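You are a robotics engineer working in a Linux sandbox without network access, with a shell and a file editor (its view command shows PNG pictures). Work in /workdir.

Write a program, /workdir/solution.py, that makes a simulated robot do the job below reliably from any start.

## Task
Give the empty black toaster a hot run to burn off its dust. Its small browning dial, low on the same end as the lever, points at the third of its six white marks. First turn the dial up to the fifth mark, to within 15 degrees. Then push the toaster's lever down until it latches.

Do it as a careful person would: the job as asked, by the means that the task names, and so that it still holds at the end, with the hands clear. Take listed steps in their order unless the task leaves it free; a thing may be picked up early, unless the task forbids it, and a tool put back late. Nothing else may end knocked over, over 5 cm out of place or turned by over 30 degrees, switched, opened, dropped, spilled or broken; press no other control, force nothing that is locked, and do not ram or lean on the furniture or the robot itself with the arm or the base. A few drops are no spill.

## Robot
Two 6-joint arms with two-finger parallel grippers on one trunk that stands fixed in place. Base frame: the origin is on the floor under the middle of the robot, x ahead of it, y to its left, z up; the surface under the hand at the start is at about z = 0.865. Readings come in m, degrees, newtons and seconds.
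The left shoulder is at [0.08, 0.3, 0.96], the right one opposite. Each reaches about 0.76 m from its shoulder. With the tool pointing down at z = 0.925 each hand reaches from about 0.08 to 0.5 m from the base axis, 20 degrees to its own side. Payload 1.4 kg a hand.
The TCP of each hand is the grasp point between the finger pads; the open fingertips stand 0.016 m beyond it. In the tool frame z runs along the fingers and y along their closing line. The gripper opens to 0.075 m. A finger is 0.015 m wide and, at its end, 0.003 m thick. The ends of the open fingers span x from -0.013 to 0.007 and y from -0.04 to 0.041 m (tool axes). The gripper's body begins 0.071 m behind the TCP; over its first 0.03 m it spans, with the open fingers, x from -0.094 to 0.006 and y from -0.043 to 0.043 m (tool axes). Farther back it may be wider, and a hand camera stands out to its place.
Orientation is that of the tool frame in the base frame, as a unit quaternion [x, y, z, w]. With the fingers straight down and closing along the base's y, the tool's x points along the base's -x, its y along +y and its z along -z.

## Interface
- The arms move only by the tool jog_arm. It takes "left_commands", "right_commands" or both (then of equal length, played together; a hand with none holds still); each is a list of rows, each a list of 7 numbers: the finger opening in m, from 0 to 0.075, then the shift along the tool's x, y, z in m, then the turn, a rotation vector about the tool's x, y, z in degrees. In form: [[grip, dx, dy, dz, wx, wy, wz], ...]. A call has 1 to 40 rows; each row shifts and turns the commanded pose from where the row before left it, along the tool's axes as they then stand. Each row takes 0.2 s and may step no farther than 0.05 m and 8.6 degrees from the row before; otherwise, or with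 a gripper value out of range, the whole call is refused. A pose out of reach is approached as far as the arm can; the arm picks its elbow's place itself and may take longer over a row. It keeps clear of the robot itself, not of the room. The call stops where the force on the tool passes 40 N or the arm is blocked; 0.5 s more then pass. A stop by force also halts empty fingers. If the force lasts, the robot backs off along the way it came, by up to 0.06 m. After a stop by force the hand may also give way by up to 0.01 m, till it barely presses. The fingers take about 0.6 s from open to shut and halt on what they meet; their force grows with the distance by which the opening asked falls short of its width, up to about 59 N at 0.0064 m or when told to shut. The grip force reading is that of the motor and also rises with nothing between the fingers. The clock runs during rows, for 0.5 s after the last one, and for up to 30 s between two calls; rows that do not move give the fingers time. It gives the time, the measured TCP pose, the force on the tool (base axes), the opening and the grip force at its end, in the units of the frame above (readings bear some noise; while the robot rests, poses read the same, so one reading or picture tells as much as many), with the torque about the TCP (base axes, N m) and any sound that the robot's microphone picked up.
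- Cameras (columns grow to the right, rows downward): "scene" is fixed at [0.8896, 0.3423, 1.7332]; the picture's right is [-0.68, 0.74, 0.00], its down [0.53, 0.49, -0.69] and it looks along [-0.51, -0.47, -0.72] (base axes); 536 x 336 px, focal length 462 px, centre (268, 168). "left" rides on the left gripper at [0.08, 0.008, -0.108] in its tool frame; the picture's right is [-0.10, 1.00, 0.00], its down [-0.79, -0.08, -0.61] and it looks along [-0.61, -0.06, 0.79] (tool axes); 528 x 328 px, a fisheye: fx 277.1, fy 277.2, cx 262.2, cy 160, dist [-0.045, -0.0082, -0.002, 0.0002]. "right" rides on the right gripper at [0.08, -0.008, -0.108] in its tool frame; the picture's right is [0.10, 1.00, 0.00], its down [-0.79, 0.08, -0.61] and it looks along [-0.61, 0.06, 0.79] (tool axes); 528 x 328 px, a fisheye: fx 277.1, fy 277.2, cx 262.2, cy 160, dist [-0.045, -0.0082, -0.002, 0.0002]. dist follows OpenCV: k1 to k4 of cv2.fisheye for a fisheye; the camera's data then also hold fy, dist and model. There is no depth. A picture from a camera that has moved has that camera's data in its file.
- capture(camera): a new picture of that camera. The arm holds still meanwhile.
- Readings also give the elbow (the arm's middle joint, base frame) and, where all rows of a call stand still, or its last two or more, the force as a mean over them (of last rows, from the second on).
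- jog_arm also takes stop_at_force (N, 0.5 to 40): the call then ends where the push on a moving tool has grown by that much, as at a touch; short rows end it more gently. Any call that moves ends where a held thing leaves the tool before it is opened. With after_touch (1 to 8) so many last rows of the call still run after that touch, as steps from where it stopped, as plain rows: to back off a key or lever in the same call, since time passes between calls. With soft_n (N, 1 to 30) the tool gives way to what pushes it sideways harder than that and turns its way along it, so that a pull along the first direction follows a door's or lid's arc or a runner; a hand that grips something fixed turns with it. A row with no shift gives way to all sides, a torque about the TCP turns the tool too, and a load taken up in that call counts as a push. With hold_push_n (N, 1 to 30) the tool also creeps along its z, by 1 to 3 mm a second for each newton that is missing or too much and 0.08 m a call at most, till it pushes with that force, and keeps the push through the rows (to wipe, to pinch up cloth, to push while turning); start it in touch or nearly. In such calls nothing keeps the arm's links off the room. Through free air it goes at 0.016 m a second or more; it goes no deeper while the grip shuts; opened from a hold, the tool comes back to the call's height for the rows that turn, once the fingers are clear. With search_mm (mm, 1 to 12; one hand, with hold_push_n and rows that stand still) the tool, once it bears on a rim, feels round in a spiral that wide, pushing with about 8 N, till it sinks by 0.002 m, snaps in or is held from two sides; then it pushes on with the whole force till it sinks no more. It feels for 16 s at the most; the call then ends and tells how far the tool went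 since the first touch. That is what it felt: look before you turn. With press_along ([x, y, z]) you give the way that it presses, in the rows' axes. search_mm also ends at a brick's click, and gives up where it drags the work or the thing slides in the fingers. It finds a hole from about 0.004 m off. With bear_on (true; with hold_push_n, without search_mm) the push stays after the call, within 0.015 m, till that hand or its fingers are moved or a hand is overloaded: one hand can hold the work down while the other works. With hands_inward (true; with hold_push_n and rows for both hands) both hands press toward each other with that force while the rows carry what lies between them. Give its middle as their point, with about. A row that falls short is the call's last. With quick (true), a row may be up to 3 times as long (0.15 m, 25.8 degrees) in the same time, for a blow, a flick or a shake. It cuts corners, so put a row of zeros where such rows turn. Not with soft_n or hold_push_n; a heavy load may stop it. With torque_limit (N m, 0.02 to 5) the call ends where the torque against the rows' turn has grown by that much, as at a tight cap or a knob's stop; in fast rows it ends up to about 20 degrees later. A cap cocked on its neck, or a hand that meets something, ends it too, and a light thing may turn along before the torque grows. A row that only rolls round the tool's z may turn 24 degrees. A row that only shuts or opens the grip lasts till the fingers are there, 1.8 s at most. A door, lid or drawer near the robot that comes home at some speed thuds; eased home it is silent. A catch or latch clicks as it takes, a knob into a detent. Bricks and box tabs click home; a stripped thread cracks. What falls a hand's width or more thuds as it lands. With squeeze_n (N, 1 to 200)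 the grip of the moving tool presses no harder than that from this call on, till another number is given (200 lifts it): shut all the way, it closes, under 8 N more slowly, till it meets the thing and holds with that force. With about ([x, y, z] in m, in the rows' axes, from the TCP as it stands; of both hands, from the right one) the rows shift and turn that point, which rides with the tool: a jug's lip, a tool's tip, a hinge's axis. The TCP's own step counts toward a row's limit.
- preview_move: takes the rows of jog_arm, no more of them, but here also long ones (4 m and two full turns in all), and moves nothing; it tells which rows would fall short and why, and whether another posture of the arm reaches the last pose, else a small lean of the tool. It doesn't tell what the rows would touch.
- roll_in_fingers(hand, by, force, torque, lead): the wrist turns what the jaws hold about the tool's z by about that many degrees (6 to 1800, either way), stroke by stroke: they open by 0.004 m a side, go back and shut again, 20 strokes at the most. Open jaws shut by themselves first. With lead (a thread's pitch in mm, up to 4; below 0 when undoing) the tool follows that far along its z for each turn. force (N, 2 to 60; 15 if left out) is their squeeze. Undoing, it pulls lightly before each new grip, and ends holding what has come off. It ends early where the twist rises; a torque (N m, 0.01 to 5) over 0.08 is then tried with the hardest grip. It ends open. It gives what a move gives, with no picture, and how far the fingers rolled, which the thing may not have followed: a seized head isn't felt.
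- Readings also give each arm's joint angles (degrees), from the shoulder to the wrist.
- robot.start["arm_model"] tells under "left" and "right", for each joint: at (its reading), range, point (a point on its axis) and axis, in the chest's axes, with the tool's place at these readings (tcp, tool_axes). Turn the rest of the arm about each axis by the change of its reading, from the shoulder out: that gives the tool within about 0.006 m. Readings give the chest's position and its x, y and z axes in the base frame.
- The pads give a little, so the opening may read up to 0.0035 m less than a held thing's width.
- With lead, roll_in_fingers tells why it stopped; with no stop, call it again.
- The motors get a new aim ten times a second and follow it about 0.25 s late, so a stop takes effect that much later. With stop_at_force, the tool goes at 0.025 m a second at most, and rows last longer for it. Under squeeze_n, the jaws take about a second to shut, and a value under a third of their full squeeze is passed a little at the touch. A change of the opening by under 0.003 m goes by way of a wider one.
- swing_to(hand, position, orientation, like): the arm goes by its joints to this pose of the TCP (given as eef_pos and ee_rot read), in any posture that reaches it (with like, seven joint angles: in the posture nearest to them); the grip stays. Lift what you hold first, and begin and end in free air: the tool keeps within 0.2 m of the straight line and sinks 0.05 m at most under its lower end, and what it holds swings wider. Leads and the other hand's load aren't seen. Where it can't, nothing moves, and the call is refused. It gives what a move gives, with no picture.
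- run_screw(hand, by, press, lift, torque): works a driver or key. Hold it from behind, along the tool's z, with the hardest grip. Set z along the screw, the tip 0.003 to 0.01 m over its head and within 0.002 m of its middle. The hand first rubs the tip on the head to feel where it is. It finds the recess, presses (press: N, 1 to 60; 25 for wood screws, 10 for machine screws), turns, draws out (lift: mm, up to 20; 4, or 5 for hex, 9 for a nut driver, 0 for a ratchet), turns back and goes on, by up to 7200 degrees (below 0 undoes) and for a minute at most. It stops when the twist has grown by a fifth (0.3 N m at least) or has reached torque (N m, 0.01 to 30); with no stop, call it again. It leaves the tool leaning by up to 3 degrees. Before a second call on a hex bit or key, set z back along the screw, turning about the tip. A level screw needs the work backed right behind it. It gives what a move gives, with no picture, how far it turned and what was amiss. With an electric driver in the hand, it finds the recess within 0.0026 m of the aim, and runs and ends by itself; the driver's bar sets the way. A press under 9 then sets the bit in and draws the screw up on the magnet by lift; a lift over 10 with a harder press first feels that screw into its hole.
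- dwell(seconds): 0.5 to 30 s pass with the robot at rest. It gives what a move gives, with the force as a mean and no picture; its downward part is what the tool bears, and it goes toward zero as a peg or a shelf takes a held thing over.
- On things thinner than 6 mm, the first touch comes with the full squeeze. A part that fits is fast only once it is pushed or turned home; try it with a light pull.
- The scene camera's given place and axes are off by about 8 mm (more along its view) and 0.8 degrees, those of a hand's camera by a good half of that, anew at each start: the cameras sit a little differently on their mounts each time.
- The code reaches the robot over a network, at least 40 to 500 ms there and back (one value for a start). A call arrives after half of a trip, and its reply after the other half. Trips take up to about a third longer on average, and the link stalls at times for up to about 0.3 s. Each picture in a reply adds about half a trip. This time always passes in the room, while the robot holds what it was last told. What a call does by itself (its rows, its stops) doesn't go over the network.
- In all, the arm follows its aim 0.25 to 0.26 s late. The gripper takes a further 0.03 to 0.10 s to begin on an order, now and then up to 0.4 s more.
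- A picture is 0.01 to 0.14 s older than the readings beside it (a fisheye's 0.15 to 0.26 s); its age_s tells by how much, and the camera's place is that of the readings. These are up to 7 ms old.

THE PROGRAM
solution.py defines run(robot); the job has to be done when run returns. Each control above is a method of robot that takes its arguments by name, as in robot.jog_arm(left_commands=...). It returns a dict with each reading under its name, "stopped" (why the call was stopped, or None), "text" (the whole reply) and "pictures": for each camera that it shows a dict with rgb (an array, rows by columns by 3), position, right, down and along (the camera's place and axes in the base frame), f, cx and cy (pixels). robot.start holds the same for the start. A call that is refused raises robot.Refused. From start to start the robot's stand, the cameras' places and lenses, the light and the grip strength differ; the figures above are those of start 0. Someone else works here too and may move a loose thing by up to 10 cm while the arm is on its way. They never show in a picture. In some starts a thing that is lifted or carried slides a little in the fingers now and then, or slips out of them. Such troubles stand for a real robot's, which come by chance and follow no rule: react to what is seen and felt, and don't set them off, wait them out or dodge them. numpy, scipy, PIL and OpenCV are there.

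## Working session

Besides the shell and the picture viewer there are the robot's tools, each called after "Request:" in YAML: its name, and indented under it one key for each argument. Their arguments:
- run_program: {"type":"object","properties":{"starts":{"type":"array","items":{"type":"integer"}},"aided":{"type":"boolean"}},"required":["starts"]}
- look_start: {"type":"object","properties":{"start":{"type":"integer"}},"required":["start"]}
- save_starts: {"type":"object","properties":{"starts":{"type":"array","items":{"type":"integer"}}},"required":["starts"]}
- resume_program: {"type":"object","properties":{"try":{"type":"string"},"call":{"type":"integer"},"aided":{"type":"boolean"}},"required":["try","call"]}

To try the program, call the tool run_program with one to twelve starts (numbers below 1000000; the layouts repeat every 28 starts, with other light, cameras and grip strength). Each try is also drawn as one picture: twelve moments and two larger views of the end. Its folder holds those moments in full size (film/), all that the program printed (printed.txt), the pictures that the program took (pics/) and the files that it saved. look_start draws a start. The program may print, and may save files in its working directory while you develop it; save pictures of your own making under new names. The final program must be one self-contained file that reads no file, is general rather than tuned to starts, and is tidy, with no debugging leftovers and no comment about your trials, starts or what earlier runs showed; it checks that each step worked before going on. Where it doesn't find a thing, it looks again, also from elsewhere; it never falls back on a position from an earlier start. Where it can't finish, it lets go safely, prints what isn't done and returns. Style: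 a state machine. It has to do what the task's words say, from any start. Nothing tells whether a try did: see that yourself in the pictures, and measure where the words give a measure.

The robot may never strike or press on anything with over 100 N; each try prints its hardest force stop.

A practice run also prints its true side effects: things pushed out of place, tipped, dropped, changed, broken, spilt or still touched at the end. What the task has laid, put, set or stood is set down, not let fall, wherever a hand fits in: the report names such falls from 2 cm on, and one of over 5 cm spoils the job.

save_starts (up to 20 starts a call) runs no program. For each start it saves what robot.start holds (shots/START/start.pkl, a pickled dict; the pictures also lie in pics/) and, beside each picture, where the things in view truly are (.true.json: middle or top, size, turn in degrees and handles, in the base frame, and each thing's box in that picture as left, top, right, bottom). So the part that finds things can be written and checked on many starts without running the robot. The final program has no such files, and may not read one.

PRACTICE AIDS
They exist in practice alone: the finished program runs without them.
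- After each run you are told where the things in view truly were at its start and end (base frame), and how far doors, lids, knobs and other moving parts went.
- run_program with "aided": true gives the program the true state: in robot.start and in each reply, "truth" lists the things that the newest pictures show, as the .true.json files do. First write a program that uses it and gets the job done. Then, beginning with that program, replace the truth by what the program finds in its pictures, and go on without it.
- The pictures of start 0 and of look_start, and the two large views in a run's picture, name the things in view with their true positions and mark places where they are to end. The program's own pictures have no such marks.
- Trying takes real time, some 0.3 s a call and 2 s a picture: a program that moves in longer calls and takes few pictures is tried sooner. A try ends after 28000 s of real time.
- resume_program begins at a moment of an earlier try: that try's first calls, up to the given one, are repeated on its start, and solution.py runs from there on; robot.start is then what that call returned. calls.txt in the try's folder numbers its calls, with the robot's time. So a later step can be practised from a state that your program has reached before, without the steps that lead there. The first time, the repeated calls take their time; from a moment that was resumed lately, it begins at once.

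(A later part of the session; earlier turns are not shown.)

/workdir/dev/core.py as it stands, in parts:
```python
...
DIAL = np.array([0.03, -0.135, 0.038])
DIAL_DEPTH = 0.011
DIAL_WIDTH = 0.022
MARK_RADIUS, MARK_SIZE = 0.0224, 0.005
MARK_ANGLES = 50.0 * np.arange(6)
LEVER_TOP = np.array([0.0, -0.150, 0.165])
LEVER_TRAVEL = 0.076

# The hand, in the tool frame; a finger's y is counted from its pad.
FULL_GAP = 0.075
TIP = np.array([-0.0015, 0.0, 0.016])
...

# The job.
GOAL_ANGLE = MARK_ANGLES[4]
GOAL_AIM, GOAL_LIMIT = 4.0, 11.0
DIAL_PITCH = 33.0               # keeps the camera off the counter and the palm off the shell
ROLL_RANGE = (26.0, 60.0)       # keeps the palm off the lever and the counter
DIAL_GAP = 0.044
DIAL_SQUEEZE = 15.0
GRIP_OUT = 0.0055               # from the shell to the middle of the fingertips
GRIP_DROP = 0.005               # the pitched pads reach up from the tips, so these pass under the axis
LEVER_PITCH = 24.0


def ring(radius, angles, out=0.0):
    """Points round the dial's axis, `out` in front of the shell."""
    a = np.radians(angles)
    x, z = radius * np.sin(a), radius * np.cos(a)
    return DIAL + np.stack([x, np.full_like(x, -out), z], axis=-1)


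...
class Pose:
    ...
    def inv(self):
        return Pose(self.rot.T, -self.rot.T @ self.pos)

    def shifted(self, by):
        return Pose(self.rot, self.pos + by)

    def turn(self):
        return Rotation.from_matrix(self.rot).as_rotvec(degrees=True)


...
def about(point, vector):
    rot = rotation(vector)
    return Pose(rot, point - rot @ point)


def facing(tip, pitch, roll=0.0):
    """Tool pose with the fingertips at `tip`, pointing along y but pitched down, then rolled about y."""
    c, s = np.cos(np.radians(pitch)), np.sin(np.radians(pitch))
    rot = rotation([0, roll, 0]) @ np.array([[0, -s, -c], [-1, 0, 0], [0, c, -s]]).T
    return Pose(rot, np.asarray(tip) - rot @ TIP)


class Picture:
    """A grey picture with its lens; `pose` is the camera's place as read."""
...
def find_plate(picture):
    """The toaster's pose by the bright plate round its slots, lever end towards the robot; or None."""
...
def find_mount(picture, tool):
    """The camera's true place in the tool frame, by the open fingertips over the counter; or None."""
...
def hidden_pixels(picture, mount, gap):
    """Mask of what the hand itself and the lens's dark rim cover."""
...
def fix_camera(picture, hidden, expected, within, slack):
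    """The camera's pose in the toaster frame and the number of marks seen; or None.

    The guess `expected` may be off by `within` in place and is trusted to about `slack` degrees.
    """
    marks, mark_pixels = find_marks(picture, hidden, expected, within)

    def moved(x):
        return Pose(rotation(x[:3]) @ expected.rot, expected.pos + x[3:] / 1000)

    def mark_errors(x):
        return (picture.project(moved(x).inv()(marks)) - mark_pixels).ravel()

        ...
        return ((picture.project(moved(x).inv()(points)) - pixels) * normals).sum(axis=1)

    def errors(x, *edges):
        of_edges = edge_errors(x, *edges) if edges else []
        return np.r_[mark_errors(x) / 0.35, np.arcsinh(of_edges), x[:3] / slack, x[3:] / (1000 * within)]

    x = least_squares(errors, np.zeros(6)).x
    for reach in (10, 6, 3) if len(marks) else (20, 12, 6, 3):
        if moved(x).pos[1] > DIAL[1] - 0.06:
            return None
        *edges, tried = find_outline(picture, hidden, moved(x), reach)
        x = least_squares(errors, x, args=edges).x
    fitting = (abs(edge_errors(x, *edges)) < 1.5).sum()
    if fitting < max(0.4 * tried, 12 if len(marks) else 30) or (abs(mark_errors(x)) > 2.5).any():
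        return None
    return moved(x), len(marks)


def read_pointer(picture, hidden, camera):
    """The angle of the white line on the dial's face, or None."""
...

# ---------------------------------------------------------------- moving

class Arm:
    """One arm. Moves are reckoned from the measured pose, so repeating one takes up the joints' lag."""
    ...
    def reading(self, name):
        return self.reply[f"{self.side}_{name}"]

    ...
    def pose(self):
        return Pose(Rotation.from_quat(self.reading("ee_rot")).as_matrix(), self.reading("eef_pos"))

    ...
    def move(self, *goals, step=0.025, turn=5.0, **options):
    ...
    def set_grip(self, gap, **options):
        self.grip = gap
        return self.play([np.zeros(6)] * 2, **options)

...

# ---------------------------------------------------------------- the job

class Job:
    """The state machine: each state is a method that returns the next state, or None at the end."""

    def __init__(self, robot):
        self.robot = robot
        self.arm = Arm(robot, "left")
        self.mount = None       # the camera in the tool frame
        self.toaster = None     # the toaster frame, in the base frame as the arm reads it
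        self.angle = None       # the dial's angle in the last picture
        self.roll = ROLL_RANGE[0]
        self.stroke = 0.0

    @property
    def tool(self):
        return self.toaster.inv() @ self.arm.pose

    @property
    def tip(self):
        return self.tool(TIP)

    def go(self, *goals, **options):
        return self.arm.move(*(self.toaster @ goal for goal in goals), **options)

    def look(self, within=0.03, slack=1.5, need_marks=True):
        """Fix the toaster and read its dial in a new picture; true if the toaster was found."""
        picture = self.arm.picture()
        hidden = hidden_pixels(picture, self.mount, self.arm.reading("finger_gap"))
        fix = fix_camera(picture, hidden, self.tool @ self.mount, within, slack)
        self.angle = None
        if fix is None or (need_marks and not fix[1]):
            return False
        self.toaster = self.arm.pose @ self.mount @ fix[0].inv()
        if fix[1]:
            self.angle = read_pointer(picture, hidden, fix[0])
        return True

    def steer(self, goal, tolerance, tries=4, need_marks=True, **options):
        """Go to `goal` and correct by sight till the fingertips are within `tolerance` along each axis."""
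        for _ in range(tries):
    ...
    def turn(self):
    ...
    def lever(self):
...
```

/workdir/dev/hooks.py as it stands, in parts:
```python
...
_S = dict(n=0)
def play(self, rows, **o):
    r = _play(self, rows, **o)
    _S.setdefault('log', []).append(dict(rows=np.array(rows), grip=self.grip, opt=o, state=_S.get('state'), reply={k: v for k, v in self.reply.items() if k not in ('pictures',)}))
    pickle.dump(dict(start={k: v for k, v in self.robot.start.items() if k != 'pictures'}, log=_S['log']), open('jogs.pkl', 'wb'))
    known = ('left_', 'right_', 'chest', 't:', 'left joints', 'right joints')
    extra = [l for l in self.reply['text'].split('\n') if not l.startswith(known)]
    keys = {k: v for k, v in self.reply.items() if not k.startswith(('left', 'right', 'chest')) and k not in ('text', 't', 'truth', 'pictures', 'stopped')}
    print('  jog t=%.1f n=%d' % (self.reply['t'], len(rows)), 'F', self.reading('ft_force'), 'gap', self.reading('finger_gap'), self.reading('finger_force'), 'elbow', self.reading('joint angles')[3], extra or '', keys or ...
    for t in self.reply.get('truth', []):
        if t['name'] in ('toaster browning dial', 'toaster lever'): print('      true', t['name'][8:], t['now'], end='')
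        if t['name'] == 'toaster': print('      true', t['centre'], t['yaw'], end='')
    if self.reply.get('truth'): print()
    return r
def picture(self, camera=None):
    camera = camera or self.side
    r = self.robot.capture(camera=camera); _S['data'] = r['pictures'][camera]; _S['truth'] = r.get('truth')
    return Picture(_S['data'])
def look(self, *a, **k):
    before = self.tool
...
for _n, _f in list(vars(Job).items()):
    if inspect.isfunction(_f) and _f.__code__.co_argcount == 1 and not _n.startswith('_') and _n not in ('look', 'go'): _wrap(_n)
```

View /workdir/dev/v2.png

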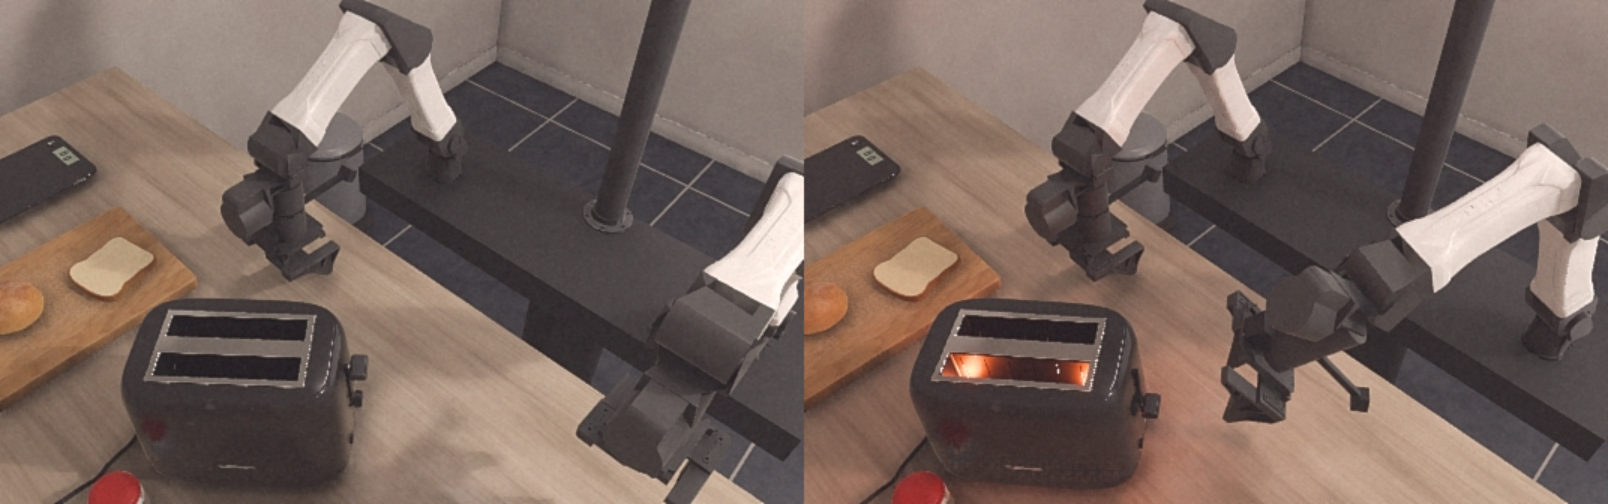

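```bash
cd /workdir; cp dev/core.py dev/core_v1.py; python - <<'E'
s=open('dev/core.py').read()
head=s[:s.index('# ---------------------------------------------------------------- the job')]
head=head.replace('''LEVER_TOP = np.array([0.0, -0.150, 0.165])
LEVER_TRAVEL = 0.076
''','''LEVER_UP = np.array([0.0, -0.150, 0.168])       # the middle of the paddle's upper face
LEVER_DOWN = LEVER_UP - [0, 0, 0.076]
''')
head=head.replace('''DIAL_WIDTH = 0.022
''','''DIAL_WIDTH = 0.023
''')
a=head.index('# The job.'); b=head.index('def ring(')
head=head[:a]+'''# The job.
GOAL_ANGLE = MARK_ANGLES[4]
GOAL_AIM, GOAL_LIMIT = 6.0, 11.0
DIAL_PITCH = 33.0               # keeps the camera off the counter and the palm off the shell
ROLL_RANGE = (26.0, 60.0)       # keeps the palm off the lever and the counter
DIAL_GAP = 0.044
GRIP_OUT = 0.0055               # from the shell to the middle of the fingertips
GRIP_DROP = 0.005               # the pitched pads reach up from the tips, so these pass under the axis
FIRST_SQUEEZE, HARDEST_SQUEEZE = 15.0, 35.0
LEVER_PITCH = 16.0
MAX_STROKES, MAX_PRESSES, MAX_SETBACKS = 9, 3, 8


'''+head[b:]
head=head.replace('''# ---------------------------------------------------------------- moving
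''','''def lever_is_down(picture, hidden, camera):
    return True


# ---------------------------------------------------------------- moving
''')
job='''# ---------------------------------------------------------------- the job

class Job:
    """The state machine: each state is a method that returns the next state, or None at the end."""

    def __init__(self, robot):
        self.robot = robot
        self.arm = Arm(robot, "left")
        self.mount = None       # the camera in the tool frame
        self.toaster = None     # the toaster frame, in the base frame as the arm reads it
        self.sight = None       # the last picture, its hidden pixels and its camera's pose
        self.angle = None       # the dial's angle in that picture
        self.stroke = self.roll = 0.0
        self.squeeze = FIRST_SQUEEZE
        self.strokes = self.presses = self.setbacks = 0
        self.dial_set = self.latched = False

    # Poses from here on are in the toaster frame.

    @property
    def tool(self):
        return self.toaster.inv() @ self.arm.pose

    @property
    def tip(self):
        return self.tool(TIP)

    @property
    def holds_dial(self):
        return self.arm.grip == 0 and abs(self.arm.reading("finger_gap") - DIAL_WIDTH) < 0.005

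    def go(self, *goals, **options):
        return self.arm.move(*(self.toaster @ goal for goal in goals), **options)

    def look(self, within=0.03, slack=1.5, need_marks=True):
        """Fix the toaster and read its dial in a new picture; true if the toaster was found."""
        self.angle = None
        for _ in range(2):
            picture = self.arm.picture()
            hidden = hidden_pixels(picture, self.mount, self.arm.reading("finger_gap"))
            camera, marks = fix_camera(picture, hidden, self.tool @ self.mount, within, slack)
            if camera and (marks or not need_marks):
                self.toaster = self.arm.pose @ self.mount @ camera.inv()
                self.sight = picture, hidden, camera
                self.angle = read_pointer(*self.sight) if marks else None
                return True
        return False

    def steer(self, goal, tolerance, need_marks=True, **options):
        """Go to `goal` and correct by sight; true once the fingertips are within `tolerance` along each axis."""
        for _ in range(5):
            if not (self.go(goal, **options) and self.look(need_marks=need_marks)):
                return False
            askew = np.linalg.norm((goal.inv() @ self.tool).turn())
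            if (abs(self.tip - goal(TIP)) < tolerance).all() and askew < 4:
                return True
        return False

    def at_dial(self, out):
        return about(DIAL, [0, self.roll, 0]) @ facing(DIAL - [0, out, GRIP_DROP], DIAL_PITCH)

    def setback(self, what):
        print(f"Setback: {what}.")
        self.setbacks += 1
        return self.back_off

    # The states.

    def calibrate(self):
        """Lift the hand and find its camera's place against the open fingertips."""
        for shift in ([0, 0, 0.12], [0.03, -0.05, 0], [-0.06, 0, -0.04], [0.03, 0.05, 0.08]):
            self.arm.move(self.arm.pose.shifted(shift))
            self.mount = find_mount(self.arm.picture(), self.arm.pose)
            if self.mount:
                return self.locate
        return self.setback("the hand's camera does not show the fingertips")

    def locate(self):
        """Find the toaster roughly: in the scene picture, else with the hand's camera from above."""
        self.toaster = find_plate(self.arm.picture("scene"))
        return self.view if self.toaster else self.setback("the toaster is not in sight")

    def view(self):
        """Find the dial with the hand's camera from afar, then read it from nearer."""
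        self.arm.grip = FULL_GAP
        far = (self.go(facing(tip, pitch)) and self.look(within=0.17, slack=5) for tip, pitch in FAR_VIEWS)
        if not any(far):
            return self.setback("the dial is not in sight")
        near = (self.go(facing(tip, 35, roll)) and self.look(within=0.12, slack=3) and self.angle is not None
                for tip, roll in NEAR_VIEWS)
        if not any(near):
            return self.setback("the dial cannot be read")
        return self.plan

    def plan(self):
        """Choose the next stroke of the dial, or go on to the lever."""
        remaining = GOAL_ANGLE - self.angle
        spent = self.strokes >= MAX_STROKES
        self.dial_set = abs(remaining) < (GOAL_LIMIT if spent or self.presses else GOAL_AIM)
        if self.dial_set:
            return self.reach_lever
        if spent:
            return self.leave
        self.stroke = remaining / np.ceil(abs(remaining) / (ROLL_RANGE[1] - ROLL_RANGE[0] + 1))
        self.roll = ROLL_RANGE[0] + max(-self.stroke, 0)
        return self.reach_dial

    def reach_dial(self):
        """Bring the open fingers round the dial."""
        self.arm.grip = DIAL_GAP
        there = (self.steer(self.at_dial(0.04).shifted([0, 0, 0.004]), [0.007, 0.008, 0.009])
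                 and self.steer(self.at_dial(0.02), [0.005, 0.007, 0.007], step=0.008)
                 and self.steer(self.at_dial(GRIP_OUT), [0.005, 0.0025, 0.007], step=0.005))
        return self.grip_dial if there else self.setback("the fingers did not get round the dial")

    def grip_dial(self):
        self.arm.set_grip(0.0, squeeze_n=self.squeeze)
        return self.turn_dial if self.holds_dial else self.setback("the dial is not between the fingers")

    def turn_dial(self):
        """Swing the hand about the dial's axis by one stroke."""
        self.strokes += 1
        start = self.tool
        turned = self.go(*(about(DIAL, [0, a, 0]) @ start for a in np.linspace(0, self.stroke, 11)[1:]))
        return self.release_dial if turned else self.setback("the turn was stopped")

    def release_dial(self):
        """Let go, draw back and see whether the dial followed; if not, grip harder next time."""
        before = GOAL_ANGLE if self.angle is None else self.angle
        self.arm.set_grip(DIAL_GAP)
        clear = self.go(self.tool.shifted([0, -0.04, 0.014]), step=0.012)
        if not (clear and self.look() and self.angle is not None):
            return self.setback("the dial cannot be read")
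        if (self.angle - before) / self.stroke < 0.5:
            self.squeeze = min(self.squeeze + 10, HARDEST_SQUEEZE)
        return self.plan

    def reach_lever(self):
        """Bring the shut fingertips over the lever's paddle."""
        there = self.go(facing([0.01, -0.22, 0.09], 28)) and self.look()
        there = there and self.arm.set_grip(0.0, squeeze_n=FIRST_SQUEEZE)
        over = facing(LEVER_UP + [0, 0, 0.018], LEVER_PITCH)
        there = (there and self.steer(over.shifted([0, -0.045, 0]), [0.012, 0.012, 0.01], need_marks=False)
                 and self.steer(over, [0.006, 0.004, 0.01], need_marks=False, step=0.012))
        return self.press_lever if there else self.setback("the fingertips did not get over the lever")

    def press_lever(self):
        """Push down in steps, kept on the paddle by sight, till the lever stands on its stop."""
        self.presses += 1
        stalls = 0
        for _ in range(14):
            height = self.tip[2] - LEVER_DOWN[2]
            at_stop = height < 0.007
            if at_stop:
                goal = self.tool.shifted([0, 0, -0.008])
            else:
                goal = facing(LEVER_DOWN + [0, 0, max(height - 0.016, -0.002)], LEVER_PITCH)
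            if not (self.go(goal, step=0.005) and self.look(need_marks=False)):
                break
            offset = self.tip - LEVER_DOWN
            if abs(offset[0]) > 0.015 or abs(offset[1]) > 0.012 or offset[2] < -0.012:
                return self.setback("the fingertips are off the paddle")
            stalls = stalls + 1 if height - offset[2] < 0.002 else 0
            if stalls >= (1 if at_stop else 3):
                break
        return self.release_lever

    def release_lever(self):
        """Lift the fingertips off the paddle and draw back."""
        lifted = self.tool.shifted([0, -0.006, 0.035])
        self.go(lifted, step=0.01)
        self.go(lifted.shifted([0, -0.05, 0]), step=0.015)
        return self.confirm

    def confirm(self):
        """See that the lever stays down by itself and the dial still stands at its mark."""
        self.look()
        self.go(facing([0.0, -0.22, 0.125], 28))
        self.look()
        self.arm.picture("scene")
        self.latched = True
        return self.leave

    def back_off(self):
        """Let go, draw the hand straight away from the toaster, and begin anew by looking."""
        self.withdraw()
        if self.setbacks > MAX_SETBACKS:
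            return self.leave
        return self.locate if self.mount else self.calibrate

    def withdraw(self):
        if self.holds_dial:
            self.arm.set_grip(DIAL_GAP)
        if self.toaster:
            self.go(self.tool.shifted([0, min(CLEAR_Y - self.tip[1], 0), 0.025]), step=0.015)

    def leave(self):
        self.withdraw()
        self.arm.set_grip(FULL_GAP)
        return None


def run(robot):
    job = Job(robot)
    state = job.calibrate
    while state:
        try:
            state = state()
        except robot.Refused as refusal:
            state = None if state == job.leave else job.setback(f"a call was refused ({refusal})")
            if state and job.setbacks > MAX_SETBACKS:
                state = job.leave
    if not job.dial_set:
        print("Not done: the dial is not at its fifth mark.")
    if not job.latched:
        print("Not done: the lever is not latched.")
'''
head=head.replace('''MAX_STROKES,''','''FAR_VIEWS = [([0.015, -0.32, 0.12], 38), ([0.08, -0.30, 0.10], 36), ([-0.06, -0.30, 0.13], 44)]  # tips, pitch
NEAR_VIEWS = [([0.02, -0.23, 0.075], 10), ([0.04, -0.21, 0.08], 25), ([0.0, -0.21, 0.09], 0)]    # tips, roll
CLEAR_Y = -0.28
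MAX_STROKES,''')
head=head.replace('''"""The camera's pose in the toaster frame and the number of marks seen; or None.''','''"""The camera's pose in the toaster frame, or None, and the number of marks seen.''')
head=head.replace('''        if moved(x).pos[1] > DIAL[1] - 0.06:
            return None
''','''        if moved(x).pos[1] > DIAL[1] - 0.06:
            return None, 0
''').replace('''(abs(mark_errors(x)) > 2.5).any():
        return None
''','''(abs(mark_errors(x)) > 2.5).any():
        return None, 0
''')
open('dev/core.py','w').write(head+job)
h=open('dev/hooks.py').read()
h=h.replace('LEVER_TOP','LEVER_UP').replace("('look', 'go')","('look', 'go', 'withdraw')")
h=h.replace('''    for t in self.reply.get('truth', []):
        if t['name'] in ('toaster browning dial', 'toaster lever'): print('      true', t['name'][8:], t['now'], end='')
        if t['name'] == 'toaster': print('      true', t['centre'], t['yaw'], end='')
    if self.reply.get('truth'): print()
''','')
h=h.replace('''    return Picture(_S['data'])
''','''    if camera == 'scene':
        _S['s'] = _S.get('s', 0) + 1
        pickle.dump(dict(data=_S['data'], truth=_S['truth'], state=_S.get('state')), open('scene%03d.pkl' % _S['s'], 'wb'))
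    return Picture(_S['data'])
''')
open('dev/hooks.py','w').write(h)
E
cat dev/core.py dev/hooks.py > solution.py; python -c "import solution"
```

```text
(no output)
```

Request:
run_program:
  starts: [1,2,3,4]
  aided: true

```text
start 1: the program ran to its end; ended at 141 s after 109 calls; force stops 0; side effects: none; picture: runs/008_start1/film.png
truly, at the start (base frame, m): toaster browning dial middle [0.599, -0.09, 0.903], turned to 100.0 degrees (shut 0.0, open 250.0); toaster lever middle [0.692, -0.154, 0.991], slid to -0.0 (shut 0.0, open 0.076); linen drawer middle [0.57, -0.113, 0.746], slid to -0.0 (shut 0.0, open 0.38); cutlery drawer middle [0.57, 0.547, 0.746], slid to 0.0 (shut 0.0, open 0.38); toaster middle [0.712, -0.178, 0.96], turned -140.0 degrees; measuring jug middle [0.705, 0.44, 0.937], turned -130.0 degrees; toaster cancel button middle [0.647, -0.054, 0.903], slid to -0.0 (shut 0.0, open 0.002); slice of bread middle [0.694, -0.56, 0.894]; mug middle [0.67, 0.615, 0.912], turned -150.0 degrees
truly, at the end (base frame, m): toaster browning dial middle [0.599, -0.09, 0.903], turned to 200.0 degrees (shut 0.0, open 250.0); toaster lever middle [0.692, -0.154, 0.916], slid to 0.0754 (shut 0.0, open 0.076); toaster cancel button middle [0.647, -0.054, 0.903], slid to -0.0 (shut 0.0, open 0.002); linen drawer middle [0.57, -0.113, 0.746], slid to -0.0 (shut 0.0, open 0.38); toaster middle [0.712, -0.178, 0.96], turned -140.0 degrees; slice of bread middle [0.694, -0.56, 0.894]; spray bottle trigger middle [0.949, 0.083, 1.09], turned to -0.0 degrees (shut 0.0, open 20.0); measuring jug middle [0.705, 0.44, 0.937], turned -130.0 degrees
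truly, parts that move: toaster browning dial turns from 0 (shut) to 250 (open) degrees: 100 at the start, 100 to 200 on the way, 200 at the end; toaster lever slides from 0 (shut) to 76 (open) mm: -0 at the start, -0 to 75.9 on the way, 75.4 at the end; linen drawer slides from 0 (shut) to 380 (open) mm: -0 at the start, -0 to -0 on the way, -0 at the end; cutlery drawer slides from 0 (shut) to 380 (open) mm: 0 at the start, 0 to 0 on the way, 0 at the end; toaster cancel button slides from 0 (shut) to 2 (open) mm: -0 at the start, -0 to -0 on the way, -0 at the end; dial turns from 0 (shut) to 355 (open) degrees: 0 at the start, 0 to 0 on the way, 0 at the end; spray bottle trigger turns from 0 (shut) to 20 (open) degrees: -0 at the start, -0 to -0 on the way, -0 at the end
ok 34 True tip-dial [-29.3 -14.3 119. ] tip-lever [  0.7   0.7 -11. ] pitch 14.3 roll 0.6 yaw -0.1 jump [ 0.8 -1.1 -1.2] [0.6 0.1 0.3] angle None [199.9, 0.0118] ([0.712, -0.178, 0.96], -140.0)
  jog t=118.8 n=4 F [1.0, -0.9, 2.7] gap 0.0 18.4 elbow 66.8  
look 35 True tip-dial [-28.5 -14.1 105.7] tip-lever [  1.5   0.9 -24.3] pitch 14.8 roll 0.4 yaw -0.1 jump [ 0.8 -0.7 -0.9] [ 0.4 -0.  -0.1] angle None [199.9, 0.0241] ([0.712, -0.178, 0.96], -140.0)
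  jog t=121.0 n=4 F [-1.7, 1.3, 1.7] gap 0.0 17.5 elbow 67.8  
look 36 True tip-dial [-29.2 -14.6  95.1] tip-lever [  0.8   0.4 -34.9] pitch 15.1 roll 0.4 yaw 0.7 jump [-0.5 -0.5 -0.1] [ 0.4 -0.1 -0.6] angle None [199.9, 0.0344] ([0.712, -0.178, 0.96], -140.0)
  jog t=123.2 n=4 F [-0.4, -0.8, 3.4] gap 0.0 18.4 elbow 69.1  
look 37 True tip-dial [-30.4 -14.3  86.7] tip-lever [ -0.4   0.7 -43.3] pitch 15.3 roll 0.4 yaw 0.9 jump [ 0.  -0.1  0.8] [-0.1  0.  -0.5] angle None [199.9, 0.0434] ([0.712, -0.178, 0.96], -140.0)
  jog t=125.4 n=4 F [0.5, -0.2, 4.0] gap 0.0 18.3 elbow 71.7  
look 38 True tip-dial [-30.1 -15.4  75.1] tip-lever [ -0.1  -0.4 -54.9] pitch 15.3 roll 0.3 yaw 0.2 jump [ 0.1 -1.2  0.9] [-0.1 -0.  -0. ] angle None [199.9, 0.0558] ([0.712, -0.178, 0.96], -140.0)
  jog t=127.6 n=4 F [-0.2, -0.8, 3.8] gap 0.0 18.3 elbow 73.8  
look 39 True tip-dial [-28.4 -19.   55.1] tip-lever [  1.6  -4.  -74.9] pitch 16.8 roll -0.1 yaw -0.7 jump [ 1.6 -1.3  0.3] [-0.3  0.2  0.6] angle 198.6 [199.9, 0.0759] ([0.712, -0.178, 0.96], -140.0)
  jog t=129.3 n=2 F [0.8, 0.1, 4.6] gap 0.0 17.5 elbow 74.6  
look 40 True tip-dial [-29.  -17.5  55. ] tip-lever [  1.   -2.5 -75. ] pitch 15.8 roll 0.3 yaw -0.6 jump [-0.1 -0.3  0.2] [ 0.1 -0.1  0.1] angle 198.3 [199.9, 0.0759] ([0.712, -0.178, 0.96], -140.0)
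== release_lever
  jog t=131.5 n=4 F [0.0, 1.2, -0.4] gap 0.0 17.7 elbow 72.1  
  jog t=133.6 n=5 F [4.8, -1.8, -0.5] gap 0.0 18.8 elbow 87.5  
== confirm
look 41 False tip-dial [-29.7 -72.8  79.7] tip-lever [  0.3 -57.8 -50.3] pitch 17.4 roll -0.5 yaw -1.5 jump [0. 0. 0.] [0. 0. 0.] angle None [200.0, 0.0754] ([0.712, -0.178, 0.96], -140.0)
  jog t=135.9 n=3 F [1.1, -0.3, -0.6] gap 0.0 18.2 elbow 73.6  
look 42 False tip-dial [-27.1 -86.7  97.3] tip-lever [  2.9 -71.7 -32.7] pitch 27.0 roll 0.4 yaw 0.6 jump [0. 0. 0.] [0. 0. 0.] angle None [200.0, 0.0754] ([0.712, -0.178, 0.96], -140.0)
== leave
  jog t=138.9 n=5 F [4.1, -2.9, -0.3] gap 0.0 17.9 elbow 84.1  
  jog t=140.8 n=2 F [4.4, -1.5, 0.6] gap 0.0745 0.1 elbow 84.3

start 2: the program ran to its end; ended at 113 s after 79 calls; force stops 0; side effects: none; picture: runs/008_start2/film.png
truly, at the start (base frame, m): toaster browning dial middle [0.599, -0.04, 0.903], turned to 100.0 degrees (shut 0.0, open 250.0); toaster lever middle [0.692, -0.104, 0.991], slid to -0.0 (shut 0.0, open 0.076); linen drawer middle [0.57, -0.063, 0.746], slid to -0.0 (shut 0.0, open 0.38); slice of bread middle [0.694, -0.51, 0.894]; toaster middle [0.712, -0.128, 0.96], turned -140.0 degrees; measuring jug middle [0.705, 0.49, 0.937], turned -130.0 degrees; cutlery drawer middle [0.57, 0.597, 0.746], slid to 0.0 (shut 0.0, open 0.38); toaster cancel button middle [0.647, -0.004, 0.903], slid to -0.0 (shut 0.0, open 0.002); wooden board middle [0.785, -0.53, 0.876], turned -2.0 degrees
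truly, at the end (base frame, m): toaster browning dial middle [0.599, -0.04, 0.903], turned to 200.1 degrees (shut 0.0, open 250.0); toaster lever middle [0.692, -0.104, 0.916], slid to 0.0754 (shut 0.0, open 0.076); toaster cancel button middle [0.647, -0.004, 0.903], slid to -0.0 (shut 0.0, open 0.002); toaster middle [0.712, -0.128, 0.96], turned -140.0 degrees; linen drawer middle [0.57, -0.063, 0.746], slid to -0.0 (shut 0.0, open 0.38); slice of bread middle [0.694, -0.51, 0.894]; spray bottle trigger middle [0.949, 0.133, 1.09], turned to -0.0 degrees (shut 0.0, open 20.0); measuring jug middle [0.705, 0.49, 0.937], turned -130.0 degrees; wooden board middle [0.785, -0.53, 0.876], turned -2.0 degrees
truly, parts that move: toaster browning dial turns from 0 (shut) to 250 (open) degrees: 100 at the start, 100 to 201.1 on the way, 200.1 at the end; toaster lever slides from 0 (shut) to 76 (open) mm: -0 at the start, -0 to 75.9 on the way, 75.4 at the end; linen drawer slides from 0 (shut) to 380 (open) mm: -0 at the start, -0 to -0 on the way, -0 at the end; cutlery drawer slides from 0 (shut) to 380 (open) mm: 0 at the start, 0 to 0 on the way, 0 at the end; toaster cancel button slides from 0 (shut) to 2 (open) mm: -0 at the start, -0 to -0 on the way, -0 at the end; dial turns from 0 (shut) to 355 (open) degrees: 0 at the start, 0 to 0 on the way, 0 at the end; spray bottle trigger turns from 0 (shut) to 20 (open) degrees: -0 at the start, -0 to -0 on the way, -0 at the end
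e tip-dial [-31.  -14.3 119.5] tip-lever [ -1.    0.7 -10.5] pitch 14.2 roll 0.6 yaw 0.1 jump [ 0.1 -0.6 -0.6] [ 0.6 -0.1  0.3] angle None [200.4, 0.0113] ([0.712, -0.128, 0.96], -140.0)
  jog t=90.0 n=4 F [0.1, 0.6, 3.6] gap 0.0 12.6 elbow 85.0  
look 24 True tip-dial [-29.6 -14.5 107.5] tip-lever [  0.4   0.5 -22.5] pitch 14.9 roll 0.3 yaw -0.2 jump [ 0.5 -0.3 -0.6] [0.2 0.1 0.4] angle None [200.3, 0.0223] ([0.712, -0.128, 0.96], -140.0)
  jog t=92.4 n=4 F [-0.3, 0.6, 4.3] gap 0.0 12.8 elbow 85.4  
look 25 True tip-dial [-30.7 -13.5  96.7] tip-lever [ -0.7   1.5 -33.3] pitch 15.5 roll 0.2 yaw 0.1 jump [-0.2  0.8  0.3] [ 0.  -0.1 -0.6] angle None [200.3, 0.0332] ([0.712, -0.128, 0.96], -140.0)
  jog t=94.7 n=4 F [-0.7, 0.9, 4.5] gap 0.0 12.5 elbow 87.3  
look 26 True tip-dial [-31.2 -13.5  86.6] tip-lever [ -1.2   1.5 -43.4] pitch 15.2 roll 0.3 yaw 0.7 jump [-1.1  0.8  0.9] [ 0.2  0.  -0.4] angle None [200.2, 0.0438] ([0.712, -0.128, 0.96], -140.0)
  jog t=97.1 n=4 F [-0.8, 0.5, 4.0] gap 0.0 13.1 elbow 89.4  
look 27 True tip-dial [-30.4 -14.1  76.2] tip-lever [ -0.4   0.9 -53.8] pitch 15.2 roll 0.7 yaw 0.3 jump [-0.1  0.2  0.7] [-0.2  0.1  0.1] angle None [200.2, 0.0549] ([0.712, -0.128, 0.96], -140.0)
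  jog t=99.4 n=4 F [0.6, 0.6, 4.3] gap 0.0 12.8 elbow 91.1  
look 28 True tip-dial [-27.8 -17.3  55.2] tip-lever [  2.2  -2.3 -74.8] pitch 16.8 roll -0.0 yaw -0.4 jump [0.9 0.1 0.1] [-0.3  0.   0.4] angle 198.7 [200.1, 0.0759] ([0.712, -0.128, 0.96], -140.0)
  jog t=101.4 n=2 F [-0.6, 0.2, 4.2] gap 0.0 12.9 elbow 91.5  
look 29 True tip-dial [-28.3 -15.5  55. ] tip-lever [  1.7  -0.5 -75. ] pitch 15.9 roll 0.4 yaw -0.5 jump [-0.1  0.1  0.1] [0.2 0.  0.2] angle 198.5 [200.1, 0.0759] ([0.712, -0.128, 0.96], -140.0)
== release_lever
  jog t=103.7 n=4 F [1.9, -0.1, 0.3] gap 0.0 12.7 elbow 90.2  
  jog t=105.8 n=5 F [4.7, -2.9, 0.8] gap 0.0 12.9 elbow 103.0  
== confirm
look 30 True tip-dial [-25.3 -72.9  78.8] tip-lever [  4.7 -57.9 -51.2] pitch 18.3 roll -0.5 yaw -1.1 jump [ 1.8 -0.3 -3.9] [-0.7 -0.2 -0.1] angle 198.3 [200.1, 0.0754] ([0.712, -0.128, 0.96], -140.0)
  jog t=107.8 n=2 F [-1.0, 0.0, -1.7] gap 0.0 13.2 elbow 93.0  
look 31 True tip-dial [-28.8 -89.3  85.5] tip-lever [  1.2 -74.3 -44.5] pitch 27.8 roll 0.3 yaw 0.5 jump [ 0.8 -3.3  0.2] [-0.1  0.3 -0.2] angle 198.4 [200.1, 0.0754] ([0.712, -0.128, 0.96], -140.0)
== leave
  jog t=110.7 n=5 F [4.2, -1.6, 0.1] gap 0.0 13.0 elbow 101.5  
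  jog t=112.6 n=2 F [4.5, -2.1, 0.6] gap 0.075 0.0 elbow 101.6

start 3: the program ran to its end; ended at 98 s after 80 calls; force stops 0; side effects: none; picture: runs/008_start3/film.png
truly, at the start (base frame, m): toaster browning dial middle [0.549, -0.04, 0.903], turned to 100.0 degrees (shut 0.0, open 250.0); toaster lever middle [0.642, -0.104, 0.991], slid to -0.0 (shut 0.0, open 0.076); toaster middle [0.662, -0.128, 0.96], turned -140.0 degrees; slice of bread middle [0.644, -0.51, 0.894]; measuring jug middle [0.655, 0.49, 0.937], turned -130.0 degrees; toaster cancel button middle [0.597, -0.004, 0.903], slid to -0.0 (shut 0.0, open 0.002); wooden board middle [0.735, -0.53, 0.876], turned -2.0 degrees; rice beaker middle [0.815, 0.4, 0.92], turned -90.0 degrees; mug middle [0.62, 0.665, 0.912], turned -150.0 degrees; teaspoon middle [0.75, 0.58, 0.872], turned -85.0 degrees
truly, at the end (base frame, m): toaster browning dial middle [0.549, -0.04, 0.903], turned to 200.1 degrees (shut 0.0, open 250.0); toaster lever middle [0.642, -0.104, 0.916], slid to 0.0754 (shut 0.0, open 0.076); toaster cancel button middle [0.597, -0.004, 0.903], slid to -0.0 (shut 0.0, open 0.002); toaster middle [0.662, -0.128, 0.96], turned -140.0 degrees; slice of bread middle [0.644, -0.51, 0.894]; wooden board middle [0.735, -0.53, 0.876], turned -2.0 degrees; spray bottle trigger middle [0.899, 0.133, 1.09], turned to -0.0 degrees (shut 0.0, open 20.0); measuring jug middle [0.655, 0.49, 0.937], turned -130.0 degrees
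truly, parts that move: toaster browning dial turns from 0 (shut) to 250 (open) degrees: 100 at the start, 99.8 to 201.3 on the way, 200.1 at the end; toaster lever slides from 0 (shut) to 76 (open) mm: -0 at the start, -0 to 76 on the way, 75.4 at the end; toaster cancel button slides from 0 (shut) to 2 (open) mm: -0 at the start, -0 to -0 on the way, -0 at the end; dial turns from 0 (shut) to 355 (open) degrees: 0 at the start, 0 to 0 on the way, 0 at the end; spray bottle trigger turns from 0 (shut) to 20 (open) degrees: -0 at the start, -0 to -0 on the way, -0 at the end
 98.1  
look 23 True tip-dial [-29.2 -13.5 119. ] tip-lever [  0.8   1.5 -11. ] pitch 14.5 roll 0.5 yaw -0.3 jump [ 0.6 -0.2 -0.4] [0.5 0.  0.3] angle None [200.3, 0.0117] ([0.662, -0.128, 0.96], -140.0)
  jog t=78.4 n=4 F [-1.4, 0.0, 3.2] gap 0.0 3.1 elbow 98.7  
look 24 True tip-dial [-29.1 -14.2 107. ] tip-lever [  0.9   0.8 -23. ] pitch 14.8 roll 0.2 yaw 0.2 jump [ 0.3  0.1 -0.5] [ 0.5 -0.1 -0.4] angle None [200.2, 0.0228] ([0.662, -0.128, 0.96], -140.0)
  jog t=80.3 n=4 F [-1.1, 0.5, 3.6] gap 0.0 2.4 elbow 99.4  
look 25 True tip-dial [-30.2 -13.5  95.3] tip-lever [ -0.2   1.5 -34.7] pitch 15.4 roll 0.2 yaw 0.7 jump [0.1 0.4 0.6] [ 0.1  0.  -0.5] angle None [200.2, 0.0348] ([0.662, -0.128, 0.96], -140.0)
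  jog t=82.2 n=4 F [-0.1, 1.1, 4.0] gap 0.0 2.3 elbow 101.5  
look 26 True tip-dial [-31.6 -14.6  86.5] tip-lever [ -1.6   0.4 -43.5] pitch 15.1 roll 0.5 yaw 0.8 jump [-1.3  0.1  1. ] [-0.1 -0.  -0.4] angle None [200.2, 0.0444] ([0.662, -0.128, 0.96], -140.0)
  jog t=84.3 n=4 F [-0.1, 1.1, 4.9] gap 0.0 2.8 elbow 103.2  
look 27 True tip-dial [-31.8 -14.   74.9] tip-lever [ -1.8   1.  -55.1] pitch 15.3 roll 0.6 yaw 0.3 jump [-0.8  0.2  1. ] [-0.1  0.1 -0.3] angle None [200.2, 0.0569] ([0.662, -0.128, 0.96], -140.0)
  jog t=86.2 n=4 F [0.2, 0.5, 4.9] gap 0.0 2.5 elbow 105.1  
look 28 True tip-dial [-25.6 -17.5  55.2] tip-lever [  4.4  -2.5 -74.8] pitch 16.8 roll 0.3 yaw -1.8 jump [ 2.6 -0.9 -0.9] [-0.2  0.2  1.6] angle 198.2 [200.1, 0.0759] ([0.662, -0.128, 0.96], -140.0)
  jog t=87.9 n=2 F [0.4, 0.1, 6.1] gap 0.0 2.9 elbow 105.6  
look 29 True tip-dial [-26.5 -15.1  55.1] tip-lever [  3.5  -0.1 -74.9] pitch 15.7 roll 0.7 yaw -1.8 jump [-0.2  0.6  0.5] [ 0.1 -0.   0.1] angle 198.2 [200.1, 0.076] ([0.662, -0.128, 0.96], -140.0)
== release_lever
  jog t=89.9 n=4 F [-2.1, 0.5, -3.3] gap 0.0 2.4 elbow 104.5  
  jog t=91.8 n=5 F [3.8, -1.6, 0.1] gap 0.0 2.9 elbow 114.9  
== confirm
look 30 False tip-dial [-27.8 -68.7  91.7] tip-lever [  2.2 -53.7 -38.3] pitch 15.8 roll 0.6 yaw -2.0 jump [0. 0. 0.] [0. 0. 0.] angle None [200.1, 0.0754] ([0.662, -0.128, 0.96], -140.0)
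  jog t=93.8 n=3 F [0.4, -0.3, -1.0] gap 0.0 2.6 elbow 105.0  
look 31 True tip-dial [-24.5 -86.4  85.2] tip-lever [  5.5 -71.4 -44.8] pitch 27.7 roll -0.3 yaw 0.1 jump [ 4.2 -0.5 -3.1] [-0.3 -0.2 -0.5] angle 197.7 [200.1, 0.0754] ([0.662, -0.128, 0.96], -140.0)
== leave
  jog t=96.1 n=5 F [3.8, -1.8, 1.0] gap 0.0 2.8 elbow 112.1  
  jog t=98.1 n=2 F [1.8, -2.4, 0.0] gap 0.0745 0.0 elbow 112.1

start 4: the program ran to its end; ended at 99 s after 79 calls; force stops 0; side effects: none; picture: runs/008_start4/film.png
truly, at the start (base frame, m): toaster browning dial middle [0.599, -0.09, 0.903], turned to 100.0 degrees (shut 0.0, open 250.0); toaster lever middle [0.692, -0.154, 0.991], slid to -0.0 (shut 0.0, open 0.076); linen drawer middle [0.57, -0.113, 0.746], slid to -0.0 (shut 0.0, open 0.38); cutlery drawer middle [0.57, 0.547, 0.746], slid to 0.0 (shut 0.0, open 0.38); toaster middle [0.712, -0.178, 0.96], turned -140.0 degrees; measuring jug middle [0.705, 0.44, 0.937], turned -130.0 degrees; toaster cancel button middle [0.647, -0.054, 0.903], slid to -0.0 (shut 0.0, open 0.002); slice of bread middle [0.694, -0.56, 0.894]; mug middle [0.67, 0.615, 0.912], turned -150.0 degrees
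truly, at the end (base frame, m): toaster browning dial middle [0.599, -0.09, 0.903], turned to 200.0 degrees (shut 0.0, open 250.0); toaster lever middle [0.692, -0.154, 0.916], slid to 0.0754 (shut 0.0, open 0.076); toaster cancel button middle [0.647, -0.054, 0.903], slid to -0.0 (shut 0.0, open 0.002); linen drawer middle [0.57, -0.113, 0.746], slid to -0.0 (shut 0.0, open 0.38); toaster middle [0.712, -0.178, 0.96], turned -140.0 degrees; slice of bread middle [0.694, -0.56, 0.894]; spray bottle trigger middle [0.949, 0.083, 1.09], turned to -0.0 degrees (shut 0.0, open 20.0); measuring jug middle [0.705, 0.44, 0.937], turned -130.0 degrees
truly, parts that move: toaster browning dial turns from 0 (shut) to 250 (open) degrees: 100 at the start, 100 to 202.3 on the way, 200 at the end; toaster lever slides from 0 (shut) to 76 (open) mm: -0 at the start, -0 to 76 on the way, 75.4 at the end; linen drawer slides from 0 (shut) to 380 (open) mm: -0 at the start, -0 to -0 on the way, -0 at the end; cutlery drawer slides from 0 (shut) to 380 (open) mm: 0 at the start, 0 to 0 on the way, 0 at the end; toaster cancel button slides from 0 (shut) to 2 (open) mm: -0 at the start, -0 to -0 on the way, -0 at the end; spray bottle trigger turns from 0 (shut) to 20 (open) degrees: -0 at the start, -0 to -0 on the way, -0 at the end; dial turns from 0 (shut) to 355 (open) degrees: 0 at the start, 0 to 0 on the way, 0 at the end
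 
look 23 True tip-dial [-28.1 -11.7 117.8] tip-lever [  1.9   3.3 -12.2] pitch 14.3 roll 0.4 yaw 0.3 jump [ 2.1  0.9 -0.1] [ 0.5 -0.  -0.3] angle None [199.9, 0.0124] ([0.712, -0.178, 0.96], -140.0)
  jog t=79.6 n=4 F [-1.0, 0.3, 3.3] gap 0.0 0.0 elbow 79.7  
look 24 True tip-dial [-28.3 -13.2 105.9] tip-lever [  1.7   1.8 -24.1] pitch 15.0 roll 0.3 yaw 0.4 jump [ 0.4  0.7 -0.5] [ 0.3 -0.1 -0.1] angle None [199.9, 0.0236] ([0.712, -0.178, 0.96], -140.0)
  jog t=81.5 n=4 F [-0.3, -0.2, 3.5] gap 0.0 0.1 elbow 80.9  
look 25 True tip-dial [-30.4 -13.6  95.7] tip-lever [ -0.4   1.4 -34.3] pitch 15.3 roll 0.2 yaw 0.7 jump [-0.3  0.7  0.5] [-0.1  0.1 -0.3] angle None [199.9, 0.0342] ([0.712, -0.178, 0.96], -140.0)
  jog t=83.5 n=4 F [-0.2, 0.8, 5.2] gap 0.0 0.2 elbow 82.5  
look 26 True tip-dial [-32.1 -14.4  85.9] tip-lever [ -2.1   0.6 -44.1] pitch 15.6 roll 0.3 yaw 0.5 jump [-2.   0.5  1. ] [-0.  -0.  -0.2] angle None [199.9, 0.0446] ([0.712, -0.178, 0.96], -140.0)
  jog t=85.4 n=4 F [0.1, 1.2, 4.2] gap 0.0 0.1 elbow 84.3  
look 27 True tip-dial [-34.3 -13.4  76. ] tip-lever [ -4.3   1.6 -54. ] pitch 15.1 roll 0.4 yaw 0.4 jump [-1.9  1.   1.3] [ 0.   0.  -0.3] angle None [199.9, 0.0556] ([0.712, -0.178, 0.96], -140.0)
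  jog t=87.3 n=4 F [0.6, 0.0, 4.7] gap 0.0 0.1 elbow 86.2  
look 28 True tip-dial [-28.9 -15.   55. ] tip-lever [  1.1   0.  -75. ] pitch 16.4 roll 0.2 yaw -1.3 jump [ 1.5  0.4 -1. ] [-0.1  0.2  0.8] angle 198.4 [199.9, 0.0759] ([0.712, -0.178, 0.96], -140.0)
  jog t=88.8 n=2 F [0.2, 0.1, 5.4] gap 0.0 0.1 elbow 87.0  
look 29 True tip-dial [-29.1 -14.2  55.1] tip-lever [  0.9   0.8 -74.9] pitch 15.5 roll 0.5 yaw -1.3 jump [0.1 0.8 0.5] [0.  0.  0.2] angle 198.4 [199.9, 0.076] ([0.712, -0.178, 0.96], -140.0)
== release_lever
  jog t=90.8 n=4 F [-1.2, 0.2, 0.4] gap 0.0 0.1 elbow 86.6  
  jog t=92.7 n=5 F [4.5, -2.9, -0.2] gap 0.0 0.1 elbow 100.2  
== confirm
look 30 True tip-dial [-26.7 -72.4  75.4] tip-lever [  3.3 -57.4 -54.6] pitch 18.1 roll -0.7 yaw -1.5 jump [ 3.7 -1.4 -6.8] [-0.6 -0.4 -0.2] angle 198.2 [200.0, 0.0754] ([0.712, -0.178, 0.96], -140.0)
  jog t=94.5 n=3 F [0.4, -1.1, -2.2] gap 0.0 0.0 elbow 91.5  
look 31 True tip-dial [-25.8 -89.4  84.6] tip-lever [  4.2 -74.4 -45.4] pitch 27.3 roll -0.1 yaw 0.4 jump [ 1.4 -4.2  1.2] [ 0.1 -0.1 -0.4] angle 198.1 [200.0, 0.0754] ([0.712, -0.178, 0.96], -140.0)
== leave
  jog t=96.7 n=5 F [3.9, -4.2, 1.2] gap 0.0 0.0 elbow 102.1  
  jog t=98.5 n=2 F [3.4, -1.5, 1.2] gap 0.0749 0.1 elbow 102.1
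```

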